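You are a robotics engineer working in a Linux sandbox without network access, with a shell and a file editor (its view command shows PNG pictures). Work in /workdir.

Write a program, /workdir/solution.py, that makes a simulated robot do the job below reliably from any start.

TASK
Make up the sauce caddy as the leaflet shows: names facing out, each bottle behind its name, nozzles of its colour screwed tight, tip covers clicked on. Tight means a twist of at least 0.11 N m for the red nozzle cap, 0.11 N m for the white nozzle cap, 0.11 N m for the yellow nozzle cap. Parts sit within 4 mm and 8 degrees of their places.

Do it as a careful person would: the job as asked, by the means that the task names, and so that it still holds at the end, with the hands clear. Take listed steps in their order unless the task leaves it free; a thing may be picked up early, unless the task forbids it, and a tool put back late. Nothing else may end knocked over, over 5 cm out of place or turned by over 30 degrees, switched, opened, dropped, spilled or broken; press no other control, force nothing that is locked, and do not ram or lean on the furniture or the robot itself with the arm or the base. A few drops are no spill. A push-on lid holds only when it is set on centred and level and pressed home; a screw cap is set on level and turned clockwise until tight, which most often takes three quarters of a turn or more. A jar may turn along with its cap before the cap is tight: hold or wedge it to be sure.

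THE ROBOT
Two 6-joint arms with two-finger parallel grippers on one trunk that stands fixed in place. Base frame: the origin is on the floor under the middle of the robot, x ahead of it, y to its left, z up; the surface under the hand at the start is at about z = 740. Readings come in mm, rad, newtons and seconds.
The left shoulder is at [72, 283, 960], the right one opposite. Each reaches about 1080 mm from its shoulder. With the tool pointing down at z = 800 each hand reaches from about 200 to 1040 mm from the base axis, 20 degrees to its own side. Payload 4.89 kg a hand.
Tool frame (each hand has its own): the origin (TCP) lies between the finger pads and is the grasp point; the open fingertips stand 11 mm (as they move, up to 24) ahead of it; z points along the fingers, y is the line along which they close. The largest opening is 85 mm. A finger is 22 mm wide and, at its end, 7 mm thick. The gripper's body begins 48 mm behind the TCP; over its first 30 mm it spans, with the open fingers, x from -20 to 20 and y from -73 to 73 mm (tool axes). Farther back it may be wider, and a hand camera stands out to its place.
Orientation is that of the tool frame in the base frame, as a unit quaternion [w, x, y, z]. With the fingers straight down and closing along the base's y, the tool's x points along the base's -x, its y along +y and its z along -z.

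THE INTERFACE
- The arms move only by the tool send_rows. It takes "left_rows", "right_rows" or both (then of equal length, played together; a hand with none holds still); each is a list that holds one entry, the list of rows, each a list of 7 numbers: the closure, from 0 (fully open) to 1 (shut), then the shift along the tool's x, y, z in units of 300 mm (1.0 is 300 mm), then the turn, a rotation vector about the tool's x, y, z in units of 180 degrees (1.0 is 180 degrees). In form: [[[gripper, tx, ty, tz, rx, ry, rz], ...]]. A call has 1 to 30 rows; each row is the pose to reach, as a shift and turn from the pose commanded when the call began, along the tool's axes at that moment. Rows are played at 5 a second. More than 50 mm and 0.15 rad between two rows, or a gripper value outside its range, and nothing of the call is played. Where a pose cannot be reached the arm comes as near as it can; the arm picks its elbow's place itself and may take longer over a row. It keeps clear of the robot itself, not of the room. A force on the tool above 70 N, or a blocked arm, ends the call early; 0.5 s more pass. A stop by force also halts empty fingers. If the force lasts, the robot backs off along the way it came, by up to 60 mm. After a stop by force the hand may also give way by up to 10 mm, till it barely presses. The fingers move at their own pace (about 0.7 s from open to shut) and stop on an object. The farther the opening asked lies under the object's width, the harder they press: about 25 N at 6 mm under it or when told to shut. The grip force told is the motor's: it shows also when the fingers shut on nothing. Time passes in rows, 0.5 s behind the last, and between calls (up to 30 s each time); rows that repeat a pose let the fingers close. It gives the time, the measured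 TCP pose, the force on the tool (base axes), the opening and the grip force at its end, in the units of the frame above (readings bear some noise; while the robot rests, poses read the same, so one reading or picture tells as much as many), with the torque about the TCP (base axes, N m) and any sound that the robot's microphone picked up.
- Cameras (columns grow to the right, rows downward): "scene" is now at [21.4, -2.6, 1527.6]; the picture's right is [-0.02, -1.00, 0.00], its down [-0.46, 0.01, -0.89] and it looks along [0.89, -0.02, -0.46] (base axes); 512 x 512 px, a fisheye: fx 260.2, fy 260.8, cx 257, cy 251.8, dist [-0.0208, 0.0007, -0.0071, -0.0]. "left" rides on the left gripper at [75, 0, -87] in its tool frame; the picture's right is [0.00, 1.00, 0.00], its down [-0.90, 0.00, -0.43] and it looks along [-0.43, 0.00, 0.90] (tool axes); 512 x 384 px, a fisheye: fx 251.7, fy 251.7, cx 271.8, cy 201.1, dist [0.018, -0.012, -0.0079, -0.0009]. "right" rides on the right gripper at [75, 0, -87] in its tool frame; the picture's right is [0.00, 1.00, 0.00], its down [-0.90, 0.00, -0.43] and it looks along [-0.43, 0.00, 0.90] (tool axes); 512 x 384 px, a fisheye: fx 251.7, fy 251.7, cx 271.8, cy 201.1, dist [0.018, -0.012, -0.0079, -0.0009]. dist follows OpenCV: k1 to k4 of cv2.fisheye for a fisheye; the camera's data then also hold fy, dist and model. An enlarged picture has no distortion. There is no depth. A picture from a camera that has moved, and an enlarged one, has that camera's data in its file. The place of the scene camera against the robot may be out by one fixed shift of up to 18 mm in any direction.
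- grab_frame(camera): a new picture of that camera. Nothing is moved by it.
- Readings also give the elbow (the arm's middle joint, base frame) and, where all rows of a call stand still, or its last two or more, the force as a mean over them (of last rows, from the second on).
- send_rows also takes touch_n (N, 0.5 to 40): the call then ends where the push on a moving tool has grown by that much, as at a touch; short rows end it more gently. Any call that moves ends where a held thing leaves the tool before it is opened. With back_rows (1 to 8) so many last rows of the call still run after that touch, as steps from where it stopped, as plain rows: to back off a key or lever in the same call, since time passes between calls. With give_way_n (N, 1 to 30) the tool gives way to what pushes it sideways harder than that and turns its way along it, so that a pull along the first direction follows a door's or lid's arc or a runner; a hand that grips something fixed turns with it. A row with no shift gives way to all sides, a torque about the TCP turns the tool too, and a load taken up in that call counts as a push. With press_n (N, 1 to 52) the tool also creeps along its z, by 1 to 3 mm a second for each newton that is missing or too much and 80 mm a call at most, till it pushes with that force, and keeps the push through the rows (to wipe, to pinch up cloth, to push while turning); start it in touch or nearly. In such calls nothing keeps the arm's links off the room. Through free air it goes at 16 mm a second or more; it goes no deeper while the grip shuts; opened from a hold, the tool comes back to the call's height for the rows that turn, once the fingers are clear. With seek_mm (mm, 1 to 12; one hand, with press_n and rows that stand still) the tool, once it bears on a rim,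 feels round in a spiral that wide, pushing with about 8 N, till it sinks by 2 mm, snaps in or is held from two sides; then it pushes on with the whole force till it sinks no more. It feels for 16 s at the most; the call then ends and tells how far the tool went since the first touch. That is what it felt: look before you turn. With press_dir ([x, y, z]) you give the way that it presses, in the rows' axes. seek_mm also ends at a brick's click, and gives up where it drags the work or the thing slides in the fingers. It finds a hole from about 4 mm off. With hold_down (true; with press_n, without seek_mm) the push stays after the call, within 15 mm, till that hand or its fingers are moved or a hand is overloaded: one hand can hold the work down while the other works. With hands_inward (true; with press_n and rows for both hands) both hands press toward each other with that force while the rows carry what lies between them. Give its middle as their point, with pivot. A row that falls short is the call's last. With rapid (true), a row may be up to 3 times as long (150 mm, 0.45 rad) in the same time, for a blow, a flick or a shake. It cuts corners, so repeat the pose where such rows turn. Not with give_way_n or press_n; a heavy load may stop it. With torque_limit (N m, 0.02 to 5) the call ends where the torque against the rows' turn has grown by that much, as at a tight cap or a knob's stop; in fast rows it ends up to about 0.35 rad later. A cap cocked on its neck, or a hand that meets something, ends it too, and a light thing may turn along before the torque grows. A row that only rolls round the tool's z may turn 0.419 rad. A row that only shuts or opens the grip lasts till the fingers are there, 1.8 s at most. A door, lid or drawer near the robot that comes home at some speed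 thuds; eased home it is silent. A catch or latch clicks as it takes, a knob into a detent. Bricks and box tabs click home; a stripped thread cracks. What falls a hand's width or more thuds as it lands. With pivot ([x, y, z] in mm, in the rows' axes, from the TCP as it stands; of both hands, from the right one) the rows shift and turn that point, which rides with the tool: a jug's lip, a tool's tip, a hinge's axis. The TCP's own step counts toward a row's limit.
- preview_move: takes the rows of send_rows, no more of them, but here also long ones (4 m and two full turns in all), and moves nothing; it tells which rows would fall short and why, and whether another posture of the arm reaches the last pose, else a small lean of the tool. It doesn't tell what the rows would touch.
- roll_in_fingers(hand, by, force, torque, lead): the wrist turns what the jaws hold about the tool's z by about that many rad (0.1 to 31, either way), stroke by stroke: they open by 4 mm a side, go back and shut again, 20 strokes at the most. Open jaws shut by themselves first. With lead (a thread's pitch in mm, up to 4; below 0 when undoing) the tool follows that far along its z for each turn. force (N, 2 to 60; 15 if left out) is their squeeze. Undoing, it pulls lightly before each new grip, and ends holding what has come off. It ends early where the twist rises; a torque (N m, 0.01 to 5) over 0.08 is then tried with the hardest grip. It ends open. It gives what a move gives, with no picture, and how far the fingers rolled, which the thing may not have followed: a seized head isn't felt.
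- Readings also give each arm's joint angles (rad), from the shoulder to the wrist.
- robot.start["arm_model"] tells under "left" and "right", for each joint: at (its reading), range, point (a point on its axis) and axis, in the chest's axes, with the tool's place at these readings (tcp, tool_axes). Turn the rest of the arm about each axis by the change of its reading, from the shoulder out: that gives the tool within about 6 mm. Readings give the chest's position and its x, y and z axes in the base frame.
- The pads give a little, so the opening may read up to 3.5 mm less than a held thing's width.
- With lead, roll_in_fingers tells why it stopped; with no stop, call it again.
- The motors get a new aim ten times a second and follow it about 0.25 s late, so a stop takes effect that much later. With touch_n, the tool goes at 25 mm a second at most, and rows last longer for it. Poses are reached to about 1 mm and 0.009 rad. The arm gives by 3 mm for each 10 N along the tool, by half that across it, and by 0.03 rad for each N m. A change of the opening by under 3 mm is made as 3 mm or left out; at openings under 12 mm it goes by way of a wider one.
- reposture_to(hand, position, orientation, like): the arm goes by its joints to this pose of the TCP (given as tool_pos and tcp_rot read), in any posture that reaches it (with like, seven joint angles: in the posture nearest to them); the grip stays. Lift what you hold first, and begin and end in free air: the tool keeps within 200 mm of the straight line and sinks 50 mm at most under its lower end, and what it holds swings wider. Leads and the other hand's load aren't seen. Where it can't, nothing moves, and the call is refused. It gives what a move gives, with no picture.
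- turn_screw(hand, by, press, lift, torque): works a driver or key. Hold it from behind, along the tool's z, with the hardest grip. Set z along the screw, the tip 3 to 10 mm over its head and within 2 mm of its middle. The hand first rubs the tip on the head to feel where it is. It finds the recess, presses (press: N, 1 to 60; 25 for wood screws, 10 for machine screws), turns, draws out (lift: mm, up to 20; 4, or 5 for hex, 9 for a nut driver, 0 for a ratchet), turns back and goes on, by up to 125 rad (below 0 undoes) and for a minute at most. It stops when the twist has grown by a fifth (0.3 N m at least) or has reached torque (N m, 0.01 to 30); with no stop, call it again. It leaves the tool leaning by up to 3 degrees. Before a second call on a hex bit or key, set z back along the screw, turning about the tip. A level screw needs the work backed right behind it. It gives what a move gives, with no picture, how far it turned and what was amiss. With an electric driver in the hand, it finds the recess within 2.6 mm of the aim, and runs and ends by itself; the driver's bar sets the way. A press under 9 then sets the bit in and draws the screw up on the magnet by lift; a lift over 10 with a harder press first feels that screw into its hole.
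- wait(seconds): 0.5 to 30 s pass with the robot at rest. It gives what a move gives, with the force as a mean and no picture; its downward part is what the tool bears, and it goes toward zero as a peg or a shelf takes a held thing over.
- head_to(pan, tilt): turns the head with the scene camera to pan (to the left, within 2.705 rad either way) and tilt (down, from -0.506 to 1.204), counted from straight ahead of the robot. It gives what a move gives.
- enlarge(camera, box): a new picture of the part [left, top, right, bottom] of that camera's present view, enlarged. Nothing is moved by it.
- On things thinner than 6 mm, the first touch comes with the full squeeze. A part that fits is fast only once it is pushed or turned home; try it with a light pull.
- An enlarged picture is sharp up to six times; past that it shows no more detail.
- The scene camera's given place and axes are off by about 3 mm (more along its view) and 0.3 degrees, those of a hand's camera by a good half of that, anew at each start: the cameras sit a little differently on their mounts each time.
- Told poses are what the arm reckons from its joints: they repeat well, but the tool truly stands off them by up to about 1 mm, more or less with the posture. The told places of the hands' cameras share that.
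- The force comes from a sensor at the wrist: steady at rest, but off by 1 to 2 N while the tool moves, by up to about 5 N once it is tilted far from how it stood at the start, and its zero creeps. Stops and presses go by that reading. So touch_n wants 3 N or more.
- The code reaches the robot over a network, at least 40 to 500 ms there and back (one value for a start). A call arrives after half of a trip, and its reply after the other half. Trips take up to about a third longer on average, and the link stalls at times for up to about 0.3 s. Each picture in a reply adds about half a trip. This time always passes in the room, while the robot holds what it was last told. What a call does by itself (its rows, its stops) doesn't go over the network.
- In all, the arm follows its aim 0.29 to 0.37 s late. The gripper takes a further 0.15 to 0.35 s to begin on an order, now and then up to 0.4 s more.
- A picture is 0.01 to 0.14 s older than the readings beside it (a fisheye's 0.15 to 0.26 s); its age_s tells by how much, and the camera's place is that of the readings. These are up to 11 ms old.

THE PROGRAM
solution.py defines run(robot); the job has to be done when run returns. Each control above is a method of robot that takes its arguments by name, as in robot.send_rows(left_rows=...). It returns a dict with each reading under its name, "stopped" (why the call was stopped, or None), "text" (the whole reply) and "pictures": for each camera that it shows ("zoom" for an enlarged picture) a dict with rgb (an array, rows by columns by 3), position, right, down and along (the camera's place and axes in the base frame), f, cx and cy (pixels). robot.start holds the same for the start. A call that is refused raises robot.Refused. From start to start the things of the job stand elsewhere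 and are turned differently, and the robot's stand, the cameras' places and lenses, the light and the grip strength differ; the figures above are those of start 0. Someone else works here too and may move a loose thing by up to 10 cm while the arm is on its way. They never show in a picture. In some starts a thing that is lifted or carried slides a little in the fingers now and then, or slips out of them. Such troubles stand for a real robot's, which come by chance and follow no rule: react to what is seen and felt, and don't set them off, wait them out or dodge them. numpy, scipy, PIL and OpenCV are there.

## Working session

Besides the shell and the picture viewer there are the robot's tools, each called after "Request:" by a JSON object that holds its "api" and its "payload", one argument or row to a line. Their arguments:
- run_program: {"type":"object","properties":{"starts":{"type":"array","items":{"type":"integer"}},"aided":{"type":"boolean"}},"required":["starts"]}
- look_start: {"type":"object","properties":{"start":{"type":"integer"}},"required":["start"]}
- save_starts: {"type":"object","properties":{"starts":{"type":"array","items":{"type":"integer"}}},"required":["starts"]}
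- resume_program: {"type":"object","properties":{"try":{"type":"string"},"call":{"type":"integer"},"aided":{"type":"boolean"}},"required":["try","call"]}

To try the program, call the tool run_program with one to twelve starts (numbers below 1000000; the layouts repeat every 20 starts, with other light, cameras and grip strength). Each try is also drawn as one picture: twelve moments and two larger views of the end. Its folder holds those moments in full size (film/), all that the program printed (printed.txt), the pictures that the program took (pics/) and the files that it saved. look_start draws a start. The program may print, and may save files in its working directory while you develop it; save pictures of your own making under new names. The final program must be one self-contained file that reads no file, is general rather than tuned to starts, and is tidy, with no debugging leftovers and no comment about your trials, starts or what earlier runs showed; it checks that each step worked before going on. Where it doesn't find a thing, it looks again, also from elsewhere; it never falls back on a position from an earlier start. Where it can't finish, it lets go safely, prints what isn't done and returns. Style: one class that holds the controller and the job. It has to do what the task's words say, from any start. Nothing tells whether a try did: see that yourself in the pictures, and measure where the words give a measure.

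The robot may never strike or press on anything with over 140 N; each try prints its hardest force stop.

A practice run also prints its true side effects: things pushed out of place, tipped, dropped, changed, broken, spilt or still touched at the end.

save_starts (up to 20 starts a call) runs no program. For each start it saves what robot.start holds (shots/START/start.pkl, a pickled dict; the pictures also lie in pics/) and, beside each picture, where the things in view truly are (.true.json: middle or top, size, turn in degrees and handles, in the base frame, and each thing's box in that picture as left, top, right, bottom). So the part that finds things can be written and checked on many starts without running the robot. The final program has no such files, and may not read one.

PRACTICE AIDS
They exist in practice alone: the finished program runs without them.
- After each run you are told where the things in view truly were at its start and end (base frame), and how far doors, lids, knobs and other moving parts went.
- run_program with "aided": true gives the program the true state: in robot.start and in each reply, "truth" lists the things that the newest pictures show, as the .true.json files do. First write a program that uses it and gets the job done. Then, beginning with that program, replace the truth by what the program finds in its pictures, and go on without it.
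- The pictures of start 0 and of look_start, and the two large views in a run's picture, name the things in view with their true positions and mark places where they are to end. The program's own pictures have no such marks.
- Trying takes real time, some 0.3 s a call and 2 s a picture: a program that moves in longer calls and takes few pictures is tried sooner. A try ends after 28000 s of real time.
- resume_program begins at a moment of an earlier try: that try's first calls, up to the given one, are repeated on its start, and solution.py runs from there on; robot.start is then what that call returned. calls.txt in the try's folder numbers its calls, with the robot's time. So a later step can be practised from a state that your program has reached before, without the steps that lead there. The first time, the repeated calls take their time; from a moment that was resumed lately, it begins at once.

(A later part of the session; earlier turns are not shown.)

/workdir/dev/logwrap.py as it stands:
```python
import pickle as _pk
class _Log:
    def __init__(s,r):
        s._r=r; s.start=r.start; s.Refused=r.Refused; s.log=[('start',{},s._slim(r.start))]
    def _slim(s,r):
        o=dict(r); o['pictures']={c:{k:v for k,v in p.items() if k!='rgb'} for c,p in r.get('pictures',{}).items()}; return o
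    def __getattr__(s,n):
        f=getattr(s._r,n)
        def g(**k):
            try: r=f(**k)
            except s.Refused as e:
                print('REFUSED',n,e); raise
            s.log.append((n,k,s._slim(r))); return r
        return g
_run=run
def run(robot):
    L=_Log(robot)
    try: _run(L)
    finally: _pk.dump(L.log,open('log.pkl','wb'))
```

```bash
cd /workdir; cat src/g_steps.py
```

```text
    # -------------------------------------------------------------- the leaflet's steps

    def refit(self, views, name, search, spread):
        """Measure the caddy, or a part that is mounted on it, from nearby."""
        pose, match = self.fit(views, name, self.poses[name], search, spread)
        note_pose(self, "refit", name, pose, match)  #D
        if match < (0.75 if name == "caddy" else 0.5):
            raise Trouble(f"the {name} is not where it was", "caddy")
        return pose

    def refit_caddy(self, view):
        self.remember("caddy", self.refit([view], "caddy", 5, 1.5))

    def mount(self, hand, seat):
        name = self.loads[hand].name
        self.mounted.add(name)
        self.dropped.discard(name)
        self.poses[name] = seat
        self.release(hand)

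    def square_strip(self, hand):
        """Level the strip by setting it down on the caddy's top, and measure there how the two lie."""
        ridge = pose_at((0, -33, CADDY_HEIGHT))
        self.travel(hand, self.tool_for(hand, shifted(self.poses["caddy"] @ ridge, 45 * UP)))
        self.refit_caddy(self.look(hand, apply(self.poses["caddy"] @ ridge, (0, 0, 30)), 190))
        self.settle(hand, self.tool_for(hand, shifted(self.poses["caddy"] @ ridge, 38 * UP)), 10.0)
        if not self.touch(hand, -48 * UP, 8, pace=3.0):
            raise Trouble("the strip did not meet the caddy's top", "caddy")
        held = self.held_pose(hand)
        level = pose_at((*held[:2, 3], TABLE + CADDY_HEIGHT), yaw_of(held))
        self.loads[hand] = self.loads[hand]._replace(pose=pinched("strip", inv(self.tool(hand)) @ level))
        self.rise(hand, 4)
        view = self.look(hand, apply(level, (0, 0, 30)), 190)
        self.refit_load(hand, view)
        self.refit_caddy(view)

    def slide_in_strip(self):
        """Lay the strip's lower edge against the caddy's front, over the clips, and slide it down along it."""
        hand = self.fetch("strip", self.grasps("strip", self.seat_of("strip"), lift=60)).hand
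        for aside in (0, 1.3, -1.3, 2.6, -2.6):
            self.square_strip(hand)
            slot = self.seat_of("strip")
            for offset in ((aside, -3, 43), (aside, -3, 35)):
                self.settle(hand, self.tool_for(hand, slot @ pose_at(offset)), 8.0)
            self.straight(hand, self.tool_for(hand, slot @ pose_at((aside, 1.8, 35))), 2.0)
            note_close(self, hand)  #D
            self.touch(hand, -40 * UP, 7)
            self.refit_caddy(self.look(hand, apply(slot, (0, 0, 50)), 190))
            ends = apply(inv(self.seat_of("strip")) @ self.held_pose(hand), [(-104, 0, 0), (104, 0, 0)])
            note("strip down", ends.ravel())  #D
            if np.abs(ends[:, 1:]).max() < 3:
                break
            self.rise(hand, 59 - ends[:, 2].mean())
        else:
            raise Trouble("the strip does not go in behind the clips", "caddy")
        self.mount(hand, self.seat_of("strip"))
        if not self.on_its_seat("strip"):
            self.mounted.discard("strip")
            self.dropped.add("strip")
            raise Trouble("the strip is not seen in its slot", "caddy", "strip")

    def stand_bottle(self, colour):
        name = f"{colour} bottle"
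        place = self.fetch(name, self.grasps(name, self.seat_of(name)))
        hand = place.hand
        self.travel(hand, shifted(place.tool, 64 * UP))
        view = self.look(hand, apply(self.seat_of(name), (0, 0, 75)), 105)
        self.refit_load(hand, view)
        self.refit_caddy(view)
        goal = self.seat_of(name)
        self.settle(hand, self.tool_for(hand, shifted(goal, 45 * UP)), 10.0)
        self.touch(hand, -51 * UP, 5)
        note("bottle down", (inv(goal) @ self.held_pose(hand))[:3, 3])  #D
        if self.held_pose(hand)[2, 3] > goal[2, 3] + 12:
            self.rise(hand, goal[2, 3] + 64 - self.held_pose(hand)[2, 3])
            raise Trouble(f"the {name} caught on the rim of its hole", name)
        self.mount(hand, goal)

    def plan_twisting(self, hand, bottle, cap, held):
        """Cost, how the other hand holds the bottle if it is held, and the range of yaw that is left to the hand on the cap."""
        other, foot = other_hand(hand), self.poses[bottle][:3, 3]
        place = foot + (CAP_SEAT + 2.5 + tip_ahead(GRIPS["cap"].width)) * UP
        away = place[:2] - shoulder_of(hand)[:2]
        tools = np.array([tool_at(place, heading_of(away) + yaw) for yaw in range(180, -181, -10)])
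        costs = self.costs(hand, tools, 54, 45 * UP, but=[bottle, cap])
        choices = [(0.0, None, True)]
        if held:
            balls = self.balls(hand, tools, 54)[1]
            holds = np.array([tool_at(foot + height * UP, yaw_of(self.poses["caddy"]) + yaw, tilt) @ pose_at((0, 0, -8))
                              for height in (76, 86, 96) for tilt in (50, 60, 66, 73) for yaw in range(0, 360, 6)])
            strains = self.costs(other, holds, 60, -HOLD_WAY * holds[:, :3, 2], but=[bottle, cap])
            choices = [(strains[k], holds[k], gap_between(balls, self.balls(other, holds[k:k + 1], 60)[1][0]) > 4)
                       for k in np.argsort(strains)[:150] if np.isfinite(strains[k])]
        best = np.inf, None, None
        for strain, hold, clear in choices:
            free = np.isfinite(costs) & clear
            run = max((list(run) for ok, run in itertools.groupby(range(len(tools)), free.__getitem__) if ok), key=len, default=[])
            if len(run) > 6 and strain + costs[run].min() + 30 / len(run) < best[0]:
                best = strain + costs[run].min() + 30 / len(run), hold, tools[run]
        return best

    @contextmanager
    def holding(self, hand, name, tool):
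        """Keep a bottle in the caddy from turning, with the hand at that pose."""
        self.set_opening(hand, 60)
        self.travel(hand, tool @ pose_at((0, 0, -HOLD_WAY)), alone=False)
        try:
            view = self.look(hand, apply(self.poses[name], (0, 0, 85)), 60)
            aside = (self.refit([view], name, 4, 1.0) - self.poses[name])[:3, 3] @ tool[:3, 1]
            self.settle(hand, tool @ pose_at((0, aside, -25)), 10.0)
            if self.touch(hand, 25 * tool[:3, 2], 6):
                raise Trouble(f"the fingers met something beside the {name}", "caddy")
            self.set_opening(hand, 0)
            if abs(self.width(hand) - GRIPS["bottle"].width) > 3.5:
                raise Trouble(f"the fingers missed the {name}", "caddy")
            yield
        finally:
            self.set_opening(hand, 60)
            self.straight(hand, self.tool(hand) @ pose_at((0, 0, -HOLD_WAY - (inv(tool) @ self.tool(hand))[2, 3])))

    def roll(self, hand, angle, pace, **options):
        """Turn the tool clockwise about its own axis; tells why it stopped, if it did."""
        rows = int(abs(angle) / pace) + 1
        shares = np.minimum(np.arange(1, rows + 3) / rows, 1)
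        return self.send(hand, np.outer(shares, (0, 0, 0, 0, 0, np.radians(angle))), **options)

    def regrip(self, hand, first, angle=0.0, higher=0.0):
        """Let go of the cap and take it anew, that far clockwise from the yaw first; gives the twist read while open."""
        load, self.loads[hand] = self.loads[hand], None
        gripping = self.tool(hand)
        by = angle - ((first - yaw_of(gripping) + 30) % 360 - 30)
        self.set_opening(hand, 54)
        self.roll(hand, by, 22)
        self.settle(hand, gripping @ pose_at((0, 0, -higher), by))
        idle = self.twist(hand)
        self.set_opening(hand, 0)
        self.loads[hand] = load._replace(width=self.width(hand))
        return idle

    def square_up(self, hand, bottle, upright):
        """Let the cap settle on the neck and take it anew, square and centred on the bottle's axis."""
        load, self.loads[hand] = self.loads[hand], None
        cap = pose_at((*bottle[:2, 3], (self.tool(hand) @ load.pose)[2, 3]))
        self.set_opening(hand, 54)
        self.settle(hand, tool_at(apply(cap, (0, 0, 2.5 + tip_ahead(load.grip.width))), yaw_of(upright)), 10.0)
        self.set_opening(hand, 0)
        self.hold(hand, load.name, load.grip, load.hold, cap)

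    def tighten(self, hand, idle):
        """Turn on in small steps; tells whether the cap stands a twist well over the one asked for."""
        twists = []
        while len(twists) < 20 and not (twists and twists[-1] > TIGHT_NM):
            self.roll(hand, 2.5, 5)
            twists.append(self.twist(hand) - idle)
        note("twists", np.array(twists))  #D
        return twists[-1] > TIGHT_NM or np.median(twists[-5:]) > SNUG_NM

    def press_tight(self, hand):
        """Turn on while pressing the bottle onto the floor of its hole, in short spells, as the fingers creep down the cap."""
        seated, twists, idles = self.tool(hand), [], []
        for spell in range(5):
            for angle in (20, 10, 10):
                self.roll(hand, angle, 5, press_n=19)
                twists.append(self.twist(hand))
            note("pressed", (self.tool(hand) - seated)[2, 3], np.array(twists[-3:]))  #D
            idles.append(self.regrip(hand, yaw_of(seated), higher=(seated - self.tool(hand))[2, 3]))
            note("idle", idles[-1])  #D
            if spell and np.median(twists) - np.mean(idles) > ASKED_NM + 0.02:
                return True
        return False

    def screw_down(self, hand, bottle, stroke, held):
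        """Turn the cap till it is tight. If it does not go down, it sits cocked and is taken off again."""
        first, turned = yaw_of(self.tool(hand)), 0.0
        for _ in range(1500 // stroke + 1):
            stopped = self.roll(hand, stroke, 9, press_n=6 if held else 8, torque_limit=SNUG_NM)
            turned += (first - yaw_of(self.tool(hand)) + 30) % 360 - 30
            down = self.held_pose(hand)[2, 3] < bottle[2, 3] + CAP_SEAT + 3.5
            note("stroke", turned, self.held_pose(hand)[2, 3] - bottle[2, 3])  #D
            idle = self.regrip(hand, first)
            if not held and down and turned > 1.1 * THREAD:
                if not self.press_tight(hand):
                    self.doubts.append(f"tightening the {self.loads[hand].name}")
                return True
            if stopped:
                if not self.tighten(hand, idle):
                    turned += (first - yaw_of(self.tool(hand)) + 30) % 360 - 30
                    self.regrip(hand, first)
                elif down or turned > 0.9 * THREAD:
                    return True
                else:
                    break
        for _ in range(int(min(turned, THREAD) / stroke) + 2):
            self.regrip(hand, first, stroke)
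            self.roll(hand, -stroke, 15, press_n=8)
        return False

    def screw_on_cap(self, colour):
        """One hand turns the cap. The other holds the bottle, wherever it can get at it."""
        name, bottle = f"{colour} cap", f"{colour} bottle"
        for held in (True, False):
            plans = {hand: self.plan_twisting(hand, bottle, name, held) for hand in HANDS}
            places = [Grasp(cost, hand, (0, 0), sweep[0]) for hand, (cost, _, sweep) in plans.items() if cost < np.inf]
            if places:
                break
        note("plans", held, {h: (p[0], p[1] is not None and (stance_of(HANDS[h == HANDS[0]], p[1]), len(p[2]))) for h, p in plans.items()})  #D
        place = self.fetch(name, places)
        hand, (_, hold, sweep) = place.hand, plans[place.hand]
        self.travel(hand, shifted(place.tool, 42 * UP))
        with self.holding(other_hand(hand), bottle, hold) if held else nullcontext():
            view = self.look(hand, apply(self.poses[bottle], (0, 0, 145)), 60)
            self.refit_load(hand, view)
            pose = self.refit([view], bottle, 4, 1.5)
            self.settle(hand, self.tool_for(hand, pose @ pose_at((0, 0, BOTTLE_HEIGHT + 3))), 10.0)
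            self.touch(hand, -20 * UP, 4, pace=3.0)
            note("cap on", (inv(pose) @ self.held_pose(hand))[:3, 3])  #D
            self.square_up(hand, pose, sweep[0])
            if not self.screw_down(hand, pose, min(240, 10 * (len(sweep) - 1)), held):
                self.rise(hand, 35)
                raise Trouble(f"the {name} does not screw down", name)
            note_tight(self, hand, other_hand(hand), colour)  #D
            self.mount(hand, self.seat_of(name))

    def click_on_cover(self, colour):
        """Find the nozzle from two heights, feel for it with the cover's mouth, and press the cover home."""
        name, cap = f"{colour} cover", f"{colour} cap"
        place = self.fetch(name, self.grasps(name, self.seat_of(name), lift=64))
        hand, views = place.hand, []
        for height in (64, 26):
            self.travel(hand, shifted(place.tool, height * UP))
            views.append(self.look(hand, apply(self.poses[cap], (0, 0, 18 + height / 2 + 8)), 30 + 0.7 * height))
        self.refit_load(hand, views[-1])
        pose = self.refit(views, cap, 4, 1.0)
        ahead = np.cross(self.tool(hand)[:3, 1], UP)
        for aside in (0, 2, -2, 4, -4, 6, -6):
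            self.settle(hand, self.tool_for(hand, shifted(pose, (CAP_HEIGHT + 4) * UP + aside * ahead)), 10.0)
            idle = self.state[hand + "_contact_force"][2]
            touched = self.touch(hand, (COVER_SEAT - CAP_HEIGHT - 7) * UP, 4, pace=2.0)
            height = (self.held_pose(hand) - pose)[2, 3]
            note("cover on", (inv(pose) @ self.held_pose(hand))[:3, 3])  #D
            for force in (13, 16):
                if touched and height < COVER_SEAT + 6 and not self.heard("snap"):
                    self.send(hand, np.zeros((6, 6)), press_n=idle + force, press_dir=(-self.tool(hand)[2, :3]).tolist())
                    note("cover pressed", idle, force, (inv(pose) @ self.held_pose(hand))[:3, 3])  #D
            if self.heard("snap"):
                return self.mount(hand, pose @ pose_at((0, 0, COVER_SEAT)))
            self.rise(hand, CAP_HEIGHT + 4 - (self.held_pose(hand) - pose)[2, 3])
            if height < COVER_SEAT + 6:
                break
        self.rise(hand, 12)
        raise Trouble(f"the {name} did not click on", name)

    # -------------------------------------------------------------- the whole job

    def persist(self, step, name=None):
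        """Do a step, and after a trouble find what was lost and do it again, unless its part has fallen into place."""
        lost, troubles = [], []
        while True:
            try:
                while lost:
                    self.locate(lost[0])
                    lost.pop(0)
                if name not in self.mounted:
                    step()
                return
            except Trouble as trouble:
                print(f"Trouble: {trouble}.")
                troubles.append(str(trouble))
                if len(troubles) > 12 or troubles.count(str(trouble)) > 5:
                    raise
                lost = list(dict.fromkeys([*trouble.lost, *lost]))

    def clear_hands(self):
        """Lay down what is still held, and take the arms away."""
        for action in (self.lay_aside, self.park):
            for hand in HANDS:
                try:
                    if self.loads[hand] or action == self.park:
                        action(hand)
                except (Trouble, self.robot.Refused) as trouble:
                    print(f"Trouble: {trouble}.")

    def work(self):
        try:
            self.persist(self.survey)
            self.persist(self.slide_in_strip, "strip")
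            for kind, step in (("bottle", self.stand_bottle), ("cap", self.screw_on_cap), ("cover", self.click_on_cover)):
                for colour in self.holes:
                    self.persist(partial(step, colour), f"{colour} {kind}")
        except Exception as trouble:
            note_error()  #D
            print(f"Giving up: {trouble}.")
        self.clear_hands()
        missing = [name for name in ["strip"] + PARTS if name not in self.mounted] + self.doubts
        print(f"Not done: {', '.join(missing)}." if missing else "The caddy is made up.")


def run(robot):
    CaddyMaker(robot).work()
```

```bash
cd /workdir; cat mk.sh; cat dev/dbg.py; sleep 400; cat /tmp/mockall.txt; python -m pyflakes --version
```

```text
#!/bin/bash
# mk.sh exp : experiment build
cat src/a_*.py src/b_*.py src/c_*.py dev/x0.py dev/$1.py dev/logwrap.py > solution.py

# ---- debug wrapper
import pickle as _pk, traceback as _tb
np.set_printoptions(precision=2,suppress=True,linewidth=200)
_G={'n':0,'T':{},'log':[],'views':[]}
def _f(a):
    if isinstance(a,(float,np.floating)): return '%.2f'%a
    return str(a).replace('np.float64','')
import builtins as _bi
_NOTES=[]
def note(*a): _NOTES.append(' '.join(['#%d'%_G['n'],*map(_f,a)]))
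def print(*a):
    note(*a); _bi.print('#%d'%_G['n'],*a)
def _short(n): return {'sauce caddy':'caddy','name strip':'strip','drying rest':'rest'}.get(n) or n.replace(' sauce','').replace(' nozzle','').replace(' tip','')
def _tpose(t):
    c=np.array(t['centre'],float); k=_short(t['name']).split()[-1]
    if k=='cover' and t['tilt']>45: return pose_at(c,t['yaw'],90)@pose_at((0,0,-9.5))
    return pose_at(c-[0,0,t['size'][2]/2],t['yaw'])@pose_at((0,{'caddy':5,'leaflet':-96.5}.get(k,0),0))
def note_pose(s,tag,name,pose,*a):
    if pose is None: return note(tag,name,'NONE')
    m=middle_of(shape_of(name)); e=''
    if name in _G['T']:
        P=_tpose(_G['T'][name]); e='err %s'%(apply(pose,m)-apply(P,m)).round(1)
        if ' ' not in name or lean_of(P)>45: e+=' dyaw %.1f'%wrap(yaw_of(pose)-yaw_of(P))
        t=_G['T'][name]
        if t['tilt']>3: e='TRUE %s yaw %s tilt %s err %s'%(t['centre'],t['yaw'],t['tilt'],(apply(pose,m)-t['centre']).round(1))
        if abs(t['tilt']-lean_of(pose))>20: e+=' WRONGLEAN'
    note(tag,name,apply(pose,m).round(1),'yaw %.1f lean %.0f'%(yaw_of(pose),lean_of(pose)),*a,e)
def note_reply(s,h,opt):
    r=s.state; extra=[l.split('; the commanded')[0].replace('the force on the tool changed by as much as was asked','touch')[:160] for l in r['text'].split('\n') if not l.startswith(('left_','right_','chest','head','time_s','hardest press')) and 'joints allow' not in l]
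    if opt or extra or r['stopped']: note('  ',h,{k:v for k,v in opt.items() if k!='press_dir'},r[h+'_tool_pos'],'F',r[h+'_contact_force'],'T',r[h+'_ft_torque'],'w',r[h+'_grip_width'],*extra)
def note_view(s,h,C): _G['views'].append(dict(n=_G['n'],hand=h,camera=C,tool=s.tool(h),width=s.width(h),poses=dict(s.poses),loads={k:((v.name,v.hold,v.pose) if v else None) for k,v in s.loads.items()},truth=dict(_G['T']),tools={k:(s.tool(k),s.width(k)) for k in HANDS}))
def note_close(s,h):
    if globals().get('CLOSE'):
        p=s.robot.grab_frame(camera='scene')['pictures']['scene']; l=apply(inv(camera_of(p)),centre_of(s.loads[h].name,s.held_pose(h))); th=np.arctan2(norm(l[:2]),l[2]); u,v=np.array([p['cx'],p['cy']])+p['f']*th*l[:2]/norm(l[:2])
        s.robot.enlarge(camera='scene',box=[float(u-42),float(v-42),float(u+42),float(v+42)]); s.robot.grab_frame(camera=h)
def note_error(): note(_tb.format_exc()[-1200:])
def note_tight(s,h,o,c):
    T=_G['T']
    if c+' cap' in T: note('  truth cap',T[c+' cap']['centre'],T[c+' cap']['yaw'],'bottle',T[c+' bottle']['yaw'],'holder F',s.state[o+'_contact_force'],s.state[o+'_ft_torque'])
class _Log:
    def __init__(s,r):
        s._r=r; s.start=r.start; s.Refused=r.Refused; s._add('start',{},r.start)
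    def _add(s,n,k,r):
        o=dict(r); o['pictures']={c:{k:v for k,v in p.items() if k!='rgb'} for c,p in r.get('pictures',{}).items()}
        _G['log'].append((n,k,o))
        for t in r.get('truth') or []: _G['T'][_short(t['name'])]=t
    def __getattr__(s,n):
        f=getattr(s._r,n)
        def g(**k):
            _G['n']+=1
            r=f(**k); s._add(n,k,r); return r
        return g
_run=run
def run(robot):
    try: _run(_Log(robot))
    except Exception: note(_tb.format_exc()[-1500:]); print(_tb.format_exc().splitlines()[-1])
    finally: _pk.dump((_G['log'],_G['views']),open('log.pkl','wb')); open('notes.txt','w').write('\n'.join(_NOTES)+'\n')
The caddy is made up.
0 | ok | 239 | calls 461s cpu 5s | relay red cap
The caddy is made up.
1 | ok | 244 | calls 471s cpu 6s | relay white cap
The caddy is made up.
2 | ok | 222 | calls 426s cpu 5s
The caddy is made up.
3 | ok | 230 | calls 453s cpu 5s
The caddy is made up.
4 | ok | 225 | calls 448s cpu 5s
The caddy is made up.
5 | ok | 240 | calls 456s cpu 9s | relay yellow cap
The caddy is made up.
6 | ok | 223 | calls 420s cpu 5s
The caddy is made up.
7 | ok | 225 | calls 428s cpu 5s
The caddy is made up.
8 | ok | 252 | calls 446s cpu 15s
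The caddy is made up.
9 | ok | 221 | calls 425s cpu 4s
The caddy is made up.
10 | ok | 229 | calls 443s cpu 5s
The caddy is made up.
11 | ok | 228 | calls 440s cpu 5s
The caddy is made up.
12 | ok | 236 | calls 431s cpu 11s
The caddy is made up.
13 | ok | 223 | calls 425s cpu 6s
The caddy is made up.
14 | ok | 229 | calls 454s cpu 6s
The caddy is made up.
15 | ok | 222 | calls 423s cpu 6s
The caddy is made up.
16 | ok | 235 | calls 434s cpu 11s
The caddy is made up.
17 | ok | 240 | calls 454s cpu 7s | relay red cap
The caddy is made up.
18 | ok | 238 | calls 455s cpu 6s | relay yellow cap
The caddy is made up.
19 | ok | 236 | calls 446s cpu 7s | relay white cap
python3.13: No module named pyflakes
```

```bash
cd /workdir; cat > mkf.sh <<'E'
#!/bin/bash
# final build
cat src/[a-g]_*.py | grep -v '#D$' > solution.py; python -m py_compile solution.py && wc solution.py
E
chmod +x mkf.sh; ./mkf.sh; grep -n "note" solution.py; cp -r src /tmp/src_24; cp solution.py /tmp/sol_24.py; cat /tmp/mockall.txt | tail -3
```

```text
 1795 11508 94857 solution.py
18 | ok | 238 | calls 455s cpu 6s | relay yellow cap
The caddy is made up.
19 | ok | 236 | calls 446s cpu 7s | relay white cap
```

Request:
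{"api": "run_program", "payload": {
  "starts": [60,61,62,63,64,65,66,67,68,69,70,71]
}}

```text
start 60: the program ran to its end; ended at 854 s after 390 calls; force stops 0; side effects: none; picture: runs/024_start60/film.png
truly, at the start (base frame, mm): sauce caddy middle [645.0, 13.0, 764.0], turned 104.0 degrees; name strip middle [761.0, -265.0, 775.0], turned -90.0 degrees; red sauce bottle middle [534.0, 394.0, 811.0], turned 9.0 degrees; white sauce bottle middle [514.0, 145.0, 811.0], turned -60.0 degrees; yellow sauce bottle middle [606.0, 227.0, 811.0], turned -88.0 degrees; red nozzle cap middle [828.0, -220.0, 763.0], turned 165.0 degrees; red tip cover middle [619.0, -336.0, 747.0], turned -99.0 degrees; white nozzle cap middle [468.0, -283.0, 763.0], turned 70.0 degrees; white tip cover middle [607.0, -186.0, 749.0], turned -63.0 degrees; yellow nozzle cap middle [627.0, -444.0, 763.0], turned -140.0 degrees; yellow tip cover middle [566.0, -264.0, 747.0], turned 87.0 degrees; drying rest middle [761.0, -265.0, 753.0], turned -90.0 degrees; leaflet middle [987.0, -292.0, 873.0], turned -95.0 degrees
truly, at the end (base frame, mm): sauce caddy middle [644.0, 13.0, 764.0], turned 104.0 degrees; name strip middle [680.0, 22.0, 776.0], turned 104.0 degrees; red sauce bottle middle [657.0, -58.0, 820.0], turned -28.0 degrees; white sauce bottle middle [640.0, 13.0, 820.0], turned -77.0 degrees; yellow sauce bottle middle [622.0, 82.0, 820.0], turned -115.0 degrees; red nozzle cap middle [657.0, -58.0, 901.0], turned 18.0 degrees; red tip cover middle [657.0, -58.0, 924.0], turned -165.0 degrees; white nozzle cap middle [640.0, 13.0, 901.0], turned -105.0 degrees; white tip cover middle [640.0, 13.0, 924.0], turned -49.0 degrees; yellow nozzle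 cap middle [622.0, 82.0, 901.0], turned 72.0 degrees; yellow tip cover middle [622.0, 82.0, 924.0], turned -145.0 degrees
The caddy is made up.

start 61: the program ran to its end; ended at 950 s after 397 calls; force stops 0; side effects: none; picture: runs/024_start61/film.png
truly, at the start (base frame, mm): sauce caddy middle [721.0, -146.0, 764.0], turned 92.0 degrees; name strip middle [800.0, -347.0, 775.0], turned -91.0 degrees; red sauce bottle middle [819.0, 242.0, 811.0], turned -141.0 degrees; white sauce bottle middle [768.0, 103.0, 811.0], turned -53.0 degrees; yellow sauce bottle middle [593.0, 173.0, 811.0], turned -60.0 degrees; red nozzle cap middle [591.0, -145.0, 763.0], turned 180.0 degrees; red tip cover middle [752.0, -536.0, 747.0], turned -21.0 degrees; white nozzle cap middle [634.0, -374.0, 763.0], turned -48.0 degrees; white tip cover middle [656.0, -296.0, 747.0], turned -125.0 degrees; yellow nozzle cap middle [567.0, -19.0, 763.0], turned 118.0 degrees; yellow tip cover middle [723.0, -430.0, 747.0], turned -113.0 degrees; drying rest middle [800.0, -347.0, 753.0], turned -91.0 degrees; leaflet middle [982.0, -353.0, 873.0], turned -95.0 degrees
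truly, at the end (base frame, mm): sauce caddy middle [720.0, -146.0, 764.0], turned 92.0 degrees; name strip middle [757.0, -145.0, 776.0], turned 92.0 degrees; red sauce bottle middle [718.0, -219.0, 820.0], turned 180.0 degrees; white sauce bottle middle [715.0, -147.0, 820.0], turned -92.0 degrees; yellow sauce bottle middle [714.0, -75.0, 820.0], turned -49.0 degrees; red nozzle cap middle [718.0, -219.0, 901.0], turned -24.0 degrees; red tip cover middle [718.0, -219.0, 924.0], turned -176.0 degrees; white nozzle cap middle [715.0, -147.0, 901.0], turned 140.0 degrees; white tip cover middle [715.0, -147.0, 924.0], turned -179.0 degrees; yellow nozzle cap middle [714.0, -75.0, 901.0], turned -95.0 degrees; yellow tip cover middle [714.0, -75.0, 924.0], turned -160.0 degrees
The caddy is made up.

start 62: the program ran to its end; ended at 909 s after 404 calls; force stops 0; side effects: none; picture: runs/024_start62/film.png
truly, at the start (base frame, mm): sauce caddy middle [622.0, -74.0, 764.0], turned -80.0 degrees; name strip middle [759.0, -326.0, 775.0], turned -96.0 degrees; red sauce bottle middle [500.0, 344.0, 811.0], turned 36.0 degrees; white sauce bottle middle [750.0, 102.0, 811.0], turned 7.0 degrees; yellow sauce bottle middle [598.0, 277.0, 811.0], turned -111.0 degrees; red nozzle cap middle [483.0, -236.0, 763.0], turned -45.0 degrees; red tip cover middle [733.0, -472.0, 747.0], turned 21.0 degrees; white nozzle cap middle [742.0, -113.0, 763.0], turned 4.0 degrees; white tip cover middle [767.0, -195.0, 747.0], turned -139.0 degrees; yellow nozzle cap middle [597.0, -310.0, 763.0], turned -98.0 degrees; yellow tip cover middle [675.0, -293.0, 749.0], turned -107.0 degrees; drying rest middle [759.0, -326.0, 753.0], turned -96.0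 degrees
truly, at the end (base frame, mm): sauce caddy middle [625.0, -73.0, 764.0], turned -81.0 degrees; name strip middle [588.0, -79.0, 776.0], turned -81.0 degrees; red sauce bottle middle [619.0, -1.0, 820.0], turned -4.0 degrees; white sauce bottle middle [630.0, -72.0, 820.0], turned -24.0 degrees; yellow sauce bottle middle [642.0, -144.0, 820.0], turned -153.0 degrees; red nozzle cap middle [619.0, -1.0, 901.0], turned 132.0 degrees; red tip cover middle [619.0, -1.0, 924.0], turned -150.0 degrees; white nozzle cap middle [630.0, -72.0, 901.0], turned -97.0 degrees; white tip cover middle [630.0, -72.0, 924.0], turned -172.0 degrees; yellow nozzle cap middle [642.0, -144.0, 901.0], turned 77.0 degrees; yellow tip cover middle [642.0, -144.0, 924.0], turned -97.0 degrees
The caddy is made up.

start 63: the program ran to its end; ended at 1504 s after 724 calls; force stops 0; side effects: none; picture: runs/024_start63/film.png
truly, at the start (base frame, mm): sauce caddy middle [626.0, -1.0, 764.0], turned -94.0 degrees; name strip middle [711.0, -317.0, 775.0], turned -89.0 degrees; red sauce bottle middle [606.0, 443.0, 811.0], turned 31.0 degrees; white sauce bottle middle [477.0, 114.0, 811.0], turned 0.0 degrees; yellow sauce bottle middle [744.0, 308.0, 811.0], turned -95.0 degrees; red nozzle cap middle [439.0, -397.0, 763.0], turned -45.0 degrees; red tip cover middle [522.0, -376.0, 747.0], turned -63.0 degrees; white nozzle cap middle [437.0, -7.0, 763.0], turned 31.0 degrees; white tip cover middle [572.0, -194.0, 747.0], turned -54.0 degrees; yellow nozzle cap middle [783.0, -191.0, 763.0], turned 135.0 degrees; yellow tip cover middle [651.0, -276.0, 747.0], turned -96.0 degrees; drying rest middle [711.0, -317.0, 753.0], turned -89.0 degrees
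truly, at the end (base frame, mm): sauce caddy middle [627.0, -2.0, 764.0], turned -94.0 degrees; name strip middle [590.0, 1.0, 776.0], turned -94.0 degrees; red sauce bottle middle [638.0, 71.0, 820.0], turned -14.0 degrees; white sauce bottle middle [633.0, -1.0, 820.0], turned 6.0 degrees; yellow sauce bottle middle [628.0, -75.0, 820.0], turned -151.0 degrees; red nozzle cap middle [638.0, 71.0, 901.0], turned 168.0 degrees; red tip cover middle [638.0, 71.0, 924.0], turned -154.0 degrees; white nozzle cap middle [633.0, -1.0, 901.0], turned -173.0 degrees; white tip cover middle [499.0, 26.0, 749.0], turned -42.0 degrees; yellow nozzle cap middle [628.0, -75.0, 901.0], turned -54.0 degrees; yellow tip cover middle [651.0, -276.0, 747.0], turned -96.0 degrees
Trouble: the left arm was stopped on its way.
Trouble: the white cover slipped.
Trouble: the white cover did not click on.
Trouble: the white cover did not click on.
Trouble: the white cover did not click on.
Trouble: the white cover did not click on.
Trouble: the white cover did not click on.
Trouble: the white cover did not click on.
Giving up: the white cover did not click on.
Not done: white cover, yellow cover.

start 64: the program ran to its end; ended at 800 s after 380 calls; force stops 0; side effects: none; picture: runs/024_start64/film.png
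truly, at the start (base frame, mm): sauce caddy middle [714.0, -58.0, 764.0], turned -87.0 degrees; name strip middle [736.0, -371.0, 775.0], turned -90.0 degrees; red sauce bottle middle [851.0, 410.0, 811.0], turned -135.0 degrees; white sauce bottle middle [640.0, 137.0, 811.0], turned -71.0 degrees; yellow sauce bottle middle [884.0, 156.0, 811.0], turned -135.0 degrees; red nozzle cap middle [892.0, -304.0, 763.0], turned 47.0 degrees; red tip cover middle [674.0, -502.0, 747.0], turned -42.0 degrees; white nozzle cap middle [904.0, -119.0, 763.0], turned 74.0 degrees; white tip cover middle [801.0, -170.0, 747.0], turned 60.0 degrees; yellow nozzle cap middle [620.0, -295.0, 763.0], turned 81.0 degrees; yellow tip cover middle [832.0, -324.0, 747.0], turned 84.0 degrees; drying rest middle [736.0, -371.0, 753.0], turned -90.0 degrees
truly, at the end (base frame, mm): sauce caddy middle [714.0, -58.0, 764.0], turned -86.0 degrees; name strip middle [677.0, -61.0, 776.0], turned -86.0 degrees; red sauce bottle middle [714.0, 13.0, 820.0], turned -171.0 degrees; white sauce bottle middle [719.0, -59.0, 820.0], turned -50.0 degrees; yellow sauce bottle middle [723.0, -131.0, 820.0], turned -172.0 degrees; red nozzle cap middle [714.0, 13.0, 901.0], turned -129.0 degrees; red tip cover middle [714.0, 13.0, 924.0], turned -158.0 degrees; white nozzle cap middle [719.0, -59.0, 901.0], turned -115.0 degrees; white tip cover middle [719.0, -59.0, 924.0], turned -164.0 degrees; yellow nozzle cap middle [723.0, -131.0, 901.0], turned -106.0 degrees; yellow tip cover middle [723.0, -131.0, 924.0], turned -163.0 degrees
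The caddy is made up.

start 65: the program ran to its end; ended at 962 s after 397 calls; force stops 0; side effects: none; picture: runs/024_start65/film.png
truly, at the start (base frame, mm): sauce caddy middle [807.0, -92.0, 764.0], turned -87.0 degrees; name strip middle [898.0, -371.0, 775.0], turned -90.0 degrees; red sauce bottle middle [676.0, 278.0, 811.0], turned 172.0 degrees; white sauce bottle middle [911.0, 27.0, 811.0], turned -118.0 degrees; yellow sauce bottle middle [665.0, 183.0, 811.0], turned 150.0 degrees; red nozzle cap middle [649.0, -260.0, 763.0], turned -97.0 degrees; red tip cover middle [781.0, -476.0, 749.0], turned -69.0 degrees; white nozzle cap middle [609.0, -496.0, 763.0], turned 159.0 degrees; white tip cover middle [738.0, -245.0, 747.0], turned -4.0 degrees; yellow nozzle cap middle [923.0, -92.0, 763.0], turned 77.0 degrees; yellow tip cover middle [824.0, -406.0, 747.0], turned 173.0 degrees
truly, at the end (base frame, mm): sauce caddy middle [808.0, -92.0, 764.0], turned -87.0 degrees; name strip middle [771.0, -94.0, 776.0], turned -87.0 degrees; red sauce bottle middle [808.0, -20.0, 820.0], turned 145.0 degrees; white sauce bottle middle [813.0, -91.0, 820.0], turned -165.0 degrees; yellow sauce bottle middle [816.0, -164.0, 820.0], turned 162.0 degrees; red nozzle cap middle [808.0, -20.0, 901.0], turned 80.0 degrees; red tip cover middle [808.0, -20.0, 924.0], turned -26.0 degrees; white nozzle cap middle [813.0, -91.0, 901.0], turned -8.0 degrees; white tip cover middle [813.0, -91.0, 924.0], turned -154.0 degrees; yellow nozzle cap middle [816.0, -164.0, 901.0], turned 163.0 degrees; yellow tip cover middle [816.0, -164.0, 924.0], turned -76.0 degrees
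Trouble: the yellow cap slipped.
The caddy is made up.

start 66: the program ran to its end; ended at 856 s after 406 calls; force stops 0; side effects: none; picture: runs/024_start66/film.png
truly, at the start (base frame, mm): sauce caddy middle [718.0, 106.0, 764.0], turned -85.0 degrees; name strip middle [894.0, -154.0, 775.0], turned -103.0 degrees; red sauce bottle middle [758.0, 480.0, 811.0], turned -167.0 degrees; white sauce bottle middle [663.0, 277.0, 811.0], turned 135.0 degrees; yellow sauce bottle middle [858.0, 295.0, 811.0], turned -65.0 degrees; red nozzle cap middle [720.0, -93.0, 763.0], turned -58.0 degrees; red tip cover middle [808.0, -194.0, 747.0], turned 44.0 degrees; white nozzle cap middle [742.0, -241.0, 763.0], turned -45.0 degrees; white tip cover middle [816.0, -97.0, 747.0], turned 22.0 degrees; yellow nozzle cap middle [926.0, 156.0, 763.0], turned 164.0 degrees; yellow tip cover middle [715.0, -178.0, 747.0], turned 160.0 degrees; drying rest middle [894.0, -154.0, 753.0], turned -103.0 degrees
truly, at the end (base frame, mm): sauce caddy middle [719.0, 107.0, 764.0], turned -85.0 degrees; name strip middle [681.0, 102.0, 776.0], turned -85.0 degrees; red sauce bottle middle [718.0, 179.0, 820.0], turned 167.0 degrees; white sauce bottle middle [725.0, 106.0, 820.0], turned 89.0 degrees; yellow sauce bottle middle [730.0, 36.0, 820.0], turned -115.0 degrees; red nozzle cap middle [718.0, 179.0, 901.0], turned 122.0 degrees; red tip cover middle [718.0, 179.0, 924.0], turned 30.0 degrees; white nozzle cap middle [725.0, 106.0, 901.0], turned 143.0 degrees; white tip cover middle [725.0, 106.0, 924.0], turned -156.0 degrees; yellow nozzle cap middle [730.0, 36.0, 901.0], turned -48.0 degrees; yellow tip cover middle [730.0, 36.0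, 924.0], turned -153.0 degrees
Trouble: the left arm was stopped on its way.
Trouble: the red cover slipped.
The caddy is made up.

start 67: the program ran to its end; ended at 984 s after 476 calls; force stops 0; side effects: none; picture: runs/024_start67/film.png
truly, at the start (base frame, mm): sauce caddy middle [653.0, 103.0, 764.0], turned -97.0 degrees; name strip middle [799.0, -62.0, 775.0], turned -85.0 degrees; red sauce bottle middle [763.0, 458.0, 811.0], turned 132.0 degrees; white sauce bottle middle [562.0, 329.0, 811.0], turned -100.0 degrees; yellow sauce bottle middle [687.0, 344.0, 811.0], turned -22.0 degrees; red nozzle cap middle [478.0, 101.0, 763.0], turned -67.0 degrees; red tip cover middle [763.0, -263.0, 747.0], turned -74.0 degrees; white nozzle cap middle [625.0, -144.0, 763.0], turned -100.0 degrees; white tip cover middle [555.0, 48.0, 747.0], turned 147.0 degrees; yellow nozzle cap middle [565.0, -74.0, 763.0], turned -131.0 degrees; yellow tip cover middle [599.0, -208.0, 749.0], turned -110.0 degrees; drying rest middle [799.0, -62.0, 753.0], turned -85.0 degrees; leaflet middle [997.0, -200.0, 873.0], turned -99.0 degrees
truly, at the end (base frame, mm): sauce caddy middle [654.0, 103.0, 764.0], turned -97.0 degrees; name strip middle [617.0, 107.0, 776.0], turned -97.0 degrees; red sauce bottle middle [668.0, 172.0, 820.0], turned 116.0 degrees; white sauce bottle middle [660.0, 103.0, 820.0], turned -155.0 degrees; yellow sauce bottle middle [651.0, 30.0, 820.0], turned -89.0 degrees; red nozzle cap middle [668.0, 172.0, 901.0], turned 87.0 degrees; red tip cover middle [668.0, 172.0, 924.0], turned -154.0 degrees; white nozzle cap middle [660.0, 103.0, 901.0], turned 81.0 degrees; white tip cover middle [660.0, 103.0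, 924.0], turned -154.0 degrees; yellow nozzle cap middle [651.0, 30.0, 901.0], turned 34.0 degrees; yellow tip cover middle [651.0, 30.0, 924.0], turned -97.0 degrees
Trouble: the strip does not go in behind the clips.
The caddy is made up.

start 68: the program ran to its end; ended at 916 s after 420 calls; force stops 0; side effects: none; picture: runs/024_start68/film.png
truly, at the start (base frame, mm): sauce caddy middle [778.0, 88.0, 764.0], turned 7.0 degrees; name strip middle [866.0, -183.0, 775.0], turned -96.0 degrees; red sauce bottle middle [654.0, 495.0, 811.0], turned -96.0 degrees; white sauce bottle middle [857.0, 248.0, 811.0], turned -89.0 degrees; yellow sauce bottle middle [689.0, 350.0, 811.0], turned -119.0 degrees; red nozzle cap middle [671.0, -36.0, 763.0], turned 174.0 degrees; red tip cover middle [820.0, -353.0, 747.0], turned 77.0 degrees; white nozzle cap middle [619.0, -234.0, 763.0], turned 15.0 degrees; white tip cover middle [806.0, -87.0, 749.0], turned -117.0 degrees; yellow nozzle cap middle [530.0, -190.0, 763.0], turned -101.0 degrees; yellow tip cover middle [764.0, -103.0, 747.0], turned 136.0 degrees; drying rest middle [866.0, -183.0, 753.0], turned -96.0 degrees
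truly, at the end (base frame, mm): sauce caddy middle [778.0, 89.0, 764.0], turned 7.0 degrees; name strip middle [782.0, 52.0, 776.0], turned 7.0 degrees; red sauce bottle middle [707.0, 84.0, 820.0], turned -130.0 degrees; white sauce bottle middle [778.0, 95.0, 820.0], turned -103.0 degrees; yellow sauce bottle middle [849.0, 103.0, 820.0], turned -142.0 degrees; red nozzle cap middle [707.0, 84.0, 901.0], turned -15.0 degrees; red tip cover middle [707.0, 84.0, 924.0], turned -151.0 degrees; white nozzle cap middle [778.0, 95.0, 901.0], turned 29.0 degrees; white tip cover middle [778.0, 95.0, 924.0], turned -111.0 degrees; yellow nozzle cap middle [849.0, 103.0, 901.0], turned -73.0 degrees; yellow tip cover middle [849.0, 103.0, 924.0], turned -111.0 degrees
The caddy is made up.

start 69: the program ran to its end; ended at 1342 s after 667 calls; force stops 0; side effects: none; picture: runs/024_start69/film.png
truly, at the start (base frame, mm): sauce caddy middle [659.0, 18.0, 764.0], turned -121.0 degrees; name strip middle [822.0, -205.0, 775.0], turned -85.0 degrees; red sauce bottle middle [602.0, 495.0, 811.0], turned 10.0 degrees; white sauce bottle middle [759.0, 274.0, 811.0], turned -117.0 degrees; yellow sauce bottle middle [596.0, 255.0, 811.0], turned 2.0 degrees; red nozzle cap middle [526.0, -172.0, 763.0], turned 42.0 degrees; red tip cover middle [709.0, -397.0, 747.0], turned 97.0 degrees; white nozzle cap middle [617.0, -226.0, 763.0], turned 82.0 degrees; white tip cover middle [696.0, -172.0, 747.0], turned -35.0 degrees; yellow nozzle cap middle [838.0, 21.0, 763.0], turned -66.0 degrees; yellow tip cover middle [761.0, -266.0, 747.0], turned 9.0 degrees; drying rest middle [822.0, -205.0, 753.0], turned -85.0 degrees
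truly, at the end (base frame, mm): sauce caddy middle [660.0, 17.0, 764.0], turned -121.0 degrees; name strip middle [628.0, 36.0, 776.0], turned -121.0 degrees; red sauce bottle middle [701.0, 77.0, 820.0], turned -31.0 degrees; white sauce bottle middle [664.0, 16.0, 820.0], turned -99.0 degrees; yellow sauce bottle middle [628.0, -47.0, 820.0], turned 22.0 degrees; red nozzle cap middle [701.0, 77.0, 901.0], turned -136.0 degrees; red tip cover middle [547.0, 101.0, 749.0], turned 170.0 degrees; white nozzle cap middle [664.0, 16.0, 901.0], turned -100.0 degrees; white tip cover middle [696.0, -172.0, 747.0], turned -35.0 degrees; yellow nozzle cap middle [628.0, -47.0, 901.0], turned 84.0 degrees; yellow tip cover middle [761.0, -266.0, 747.0], turned 9.0 degrees
Trouble: the red cover slipped.
Trouble: the red cover did not click on.
Trouble: the red cover did not click on.
Trouble: the red cover did not click on.
Trouble: the red cover did not click on.
Trouble: the red cover did not click on.
Trouble: the red cover did not click on.
Giving up: the red cover did not click on.
Not done: red cover, white cover, yellow cover.

start 70: the program ran to its end; ended at 892 s after 375 calls; force stops 0; side effects: none; picture: runs/024_start70/film.png
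truly, at the start (base frame, mm): sauce caddy middle [750.0, -57.0, 764.0], turned -89.0 degrees; name strip middle [855.0, -340.0, 775.0], turned -95.0 degrees; red sauce bottle middle [849.0, 346.0, 811.0], turned 91.0 degrees; white sauce bottle middle [844.0, 22.0, 811.0], turned -101.0 degrees; yellow sauce bottle middle [699.0, 162.0, 811.0], turned -98.0 degrees; red nozzle cap middle [692.0, -549.0, 763.0], turned 85.0 degrees; red tip cover middle [656.0, -338.0, 747.0], turned -6.0 degrees; white nozzle cap middle [882.0, -185.0, 763.0], turned 131.0 degrees; white tip cover middle [792.0, -219.0, 747.0], turned -104.0 degrees; yellow nozzle cap middle [682.0, -262.0, 763.0], turned 1.0 degrees; yellow tip cover middle [718.0, -326.0, 747.0], turned -145.0 degrees; drying rest middle [855.0, -340.0, 753.0], turned -95.0 degrees
truly, at the end (base frame, mm): sauce caddy middle [751.0, -57.0, 764.0], turned -89.0 degrees; name strip middle [714.0, -58.0, 776.0], turned -89.0 degrees; red sauce bottle middle [754.0, 16.0, 820.0], turned 72.0 degrees; white sauce bottle middle [755.0, -57.0, 820.0], turned -130.0 degrees; yellow sauce bottle middle [757.0, -128.0, 820.0], turned -77.0 degrees; red nozzle cap middle [754.0, 16.0, 901.0], turned -73.0 degrees; red tip cover middle [754.0, 16.0, 924.0], turned -158.0 degrees; white nozzle cap middle [755.0, -57.0, 901.0], turned -62.0 degrees; white tip cover middle [755.0, -57.0, 924.0], turned -160.0 degrees; yellow nozzle cap middle [757.0, -128.0, 901.0], turned 172.0 degrees; yellow tip cover middle [757.0, -128.0, 924.0], turned -178.0 degrees
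The caddy is made up.

start 71: the program ran to its end; ended at 805 s after 376 calls; force stops 0; side effects: none; picture: runs/024_start71/film.png
truly, at the start (base frame, mm): sauce caddy middle [727.0, -127.0, 764.0], turned -114.0 degrees; name strip middle [859.0, -420.0, 775.0], turned -109.0 degrees; red sauce bottle middle [664.0, 314.0, 811.0], turned 93.0 degrees; white sauce bottle middle [808.0, 66.0, 811.0], turned 30.0 degrees; yellow sauce bottle middle [725.0, 114.0, 811.0], turned -94.0 degrees; red nozzle cap middle [564.0, -379.0, 763.0], turned -113.0 degrees; red tip cover middle [782.0, -554.0, 747.0], turned -75.0 degrees; white nozzle cap middle [747.0, -365.0, 763.0], turned 71.0 degrees; white tip cover middle [746.0, -285.0, 749.0], turned -111.0 degrees; yellow nozzle cap middle [720.0, -481.0, 763.0], turned -36.0 degrees; yellow tip cover middle [788.0, -487.0, 747.0], turned 59.0 degrees; drying rest middle [859.0, -420.0, 753.0], turned -109.0 degrees
truly, at the end (base frame, mm): sauce caddy middle [727.0, -127.0, 764.0], turned -114.0 degrees; name strip middle [693.0, -112.0, 776.0], turned -114.0 degrees; red sauce bottle middle [761.0, -64.0, 820.0], turned 67.0 degrees; white sauce bottle middle [732.0, -129.0, 820.0], turned -20.0 degrees; yellow sauce bottle middle [703.0, -196.0, 820.0], turned -99.0 degrees; red nozzle cap middle [761.0, -64.0, 901.0], turned 71.0 degrees; red tip cover middle [761.0, -64.0, 924.0], turned -159.0 degrees; white nozzle cap middle [732.0, -129.0, 901.0], turned -106.0 degrees; white tip cover middle [732.0, -129.0, 924.0], turned -94.0 degrees; yellow nozzle cap middle [703.0, -196.0, 901.0], turned 154.0 degrees; yellow tip cover middle [703.0, -196.0, 924.0], turned -172.0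 degrees
The caddy is made up.
```

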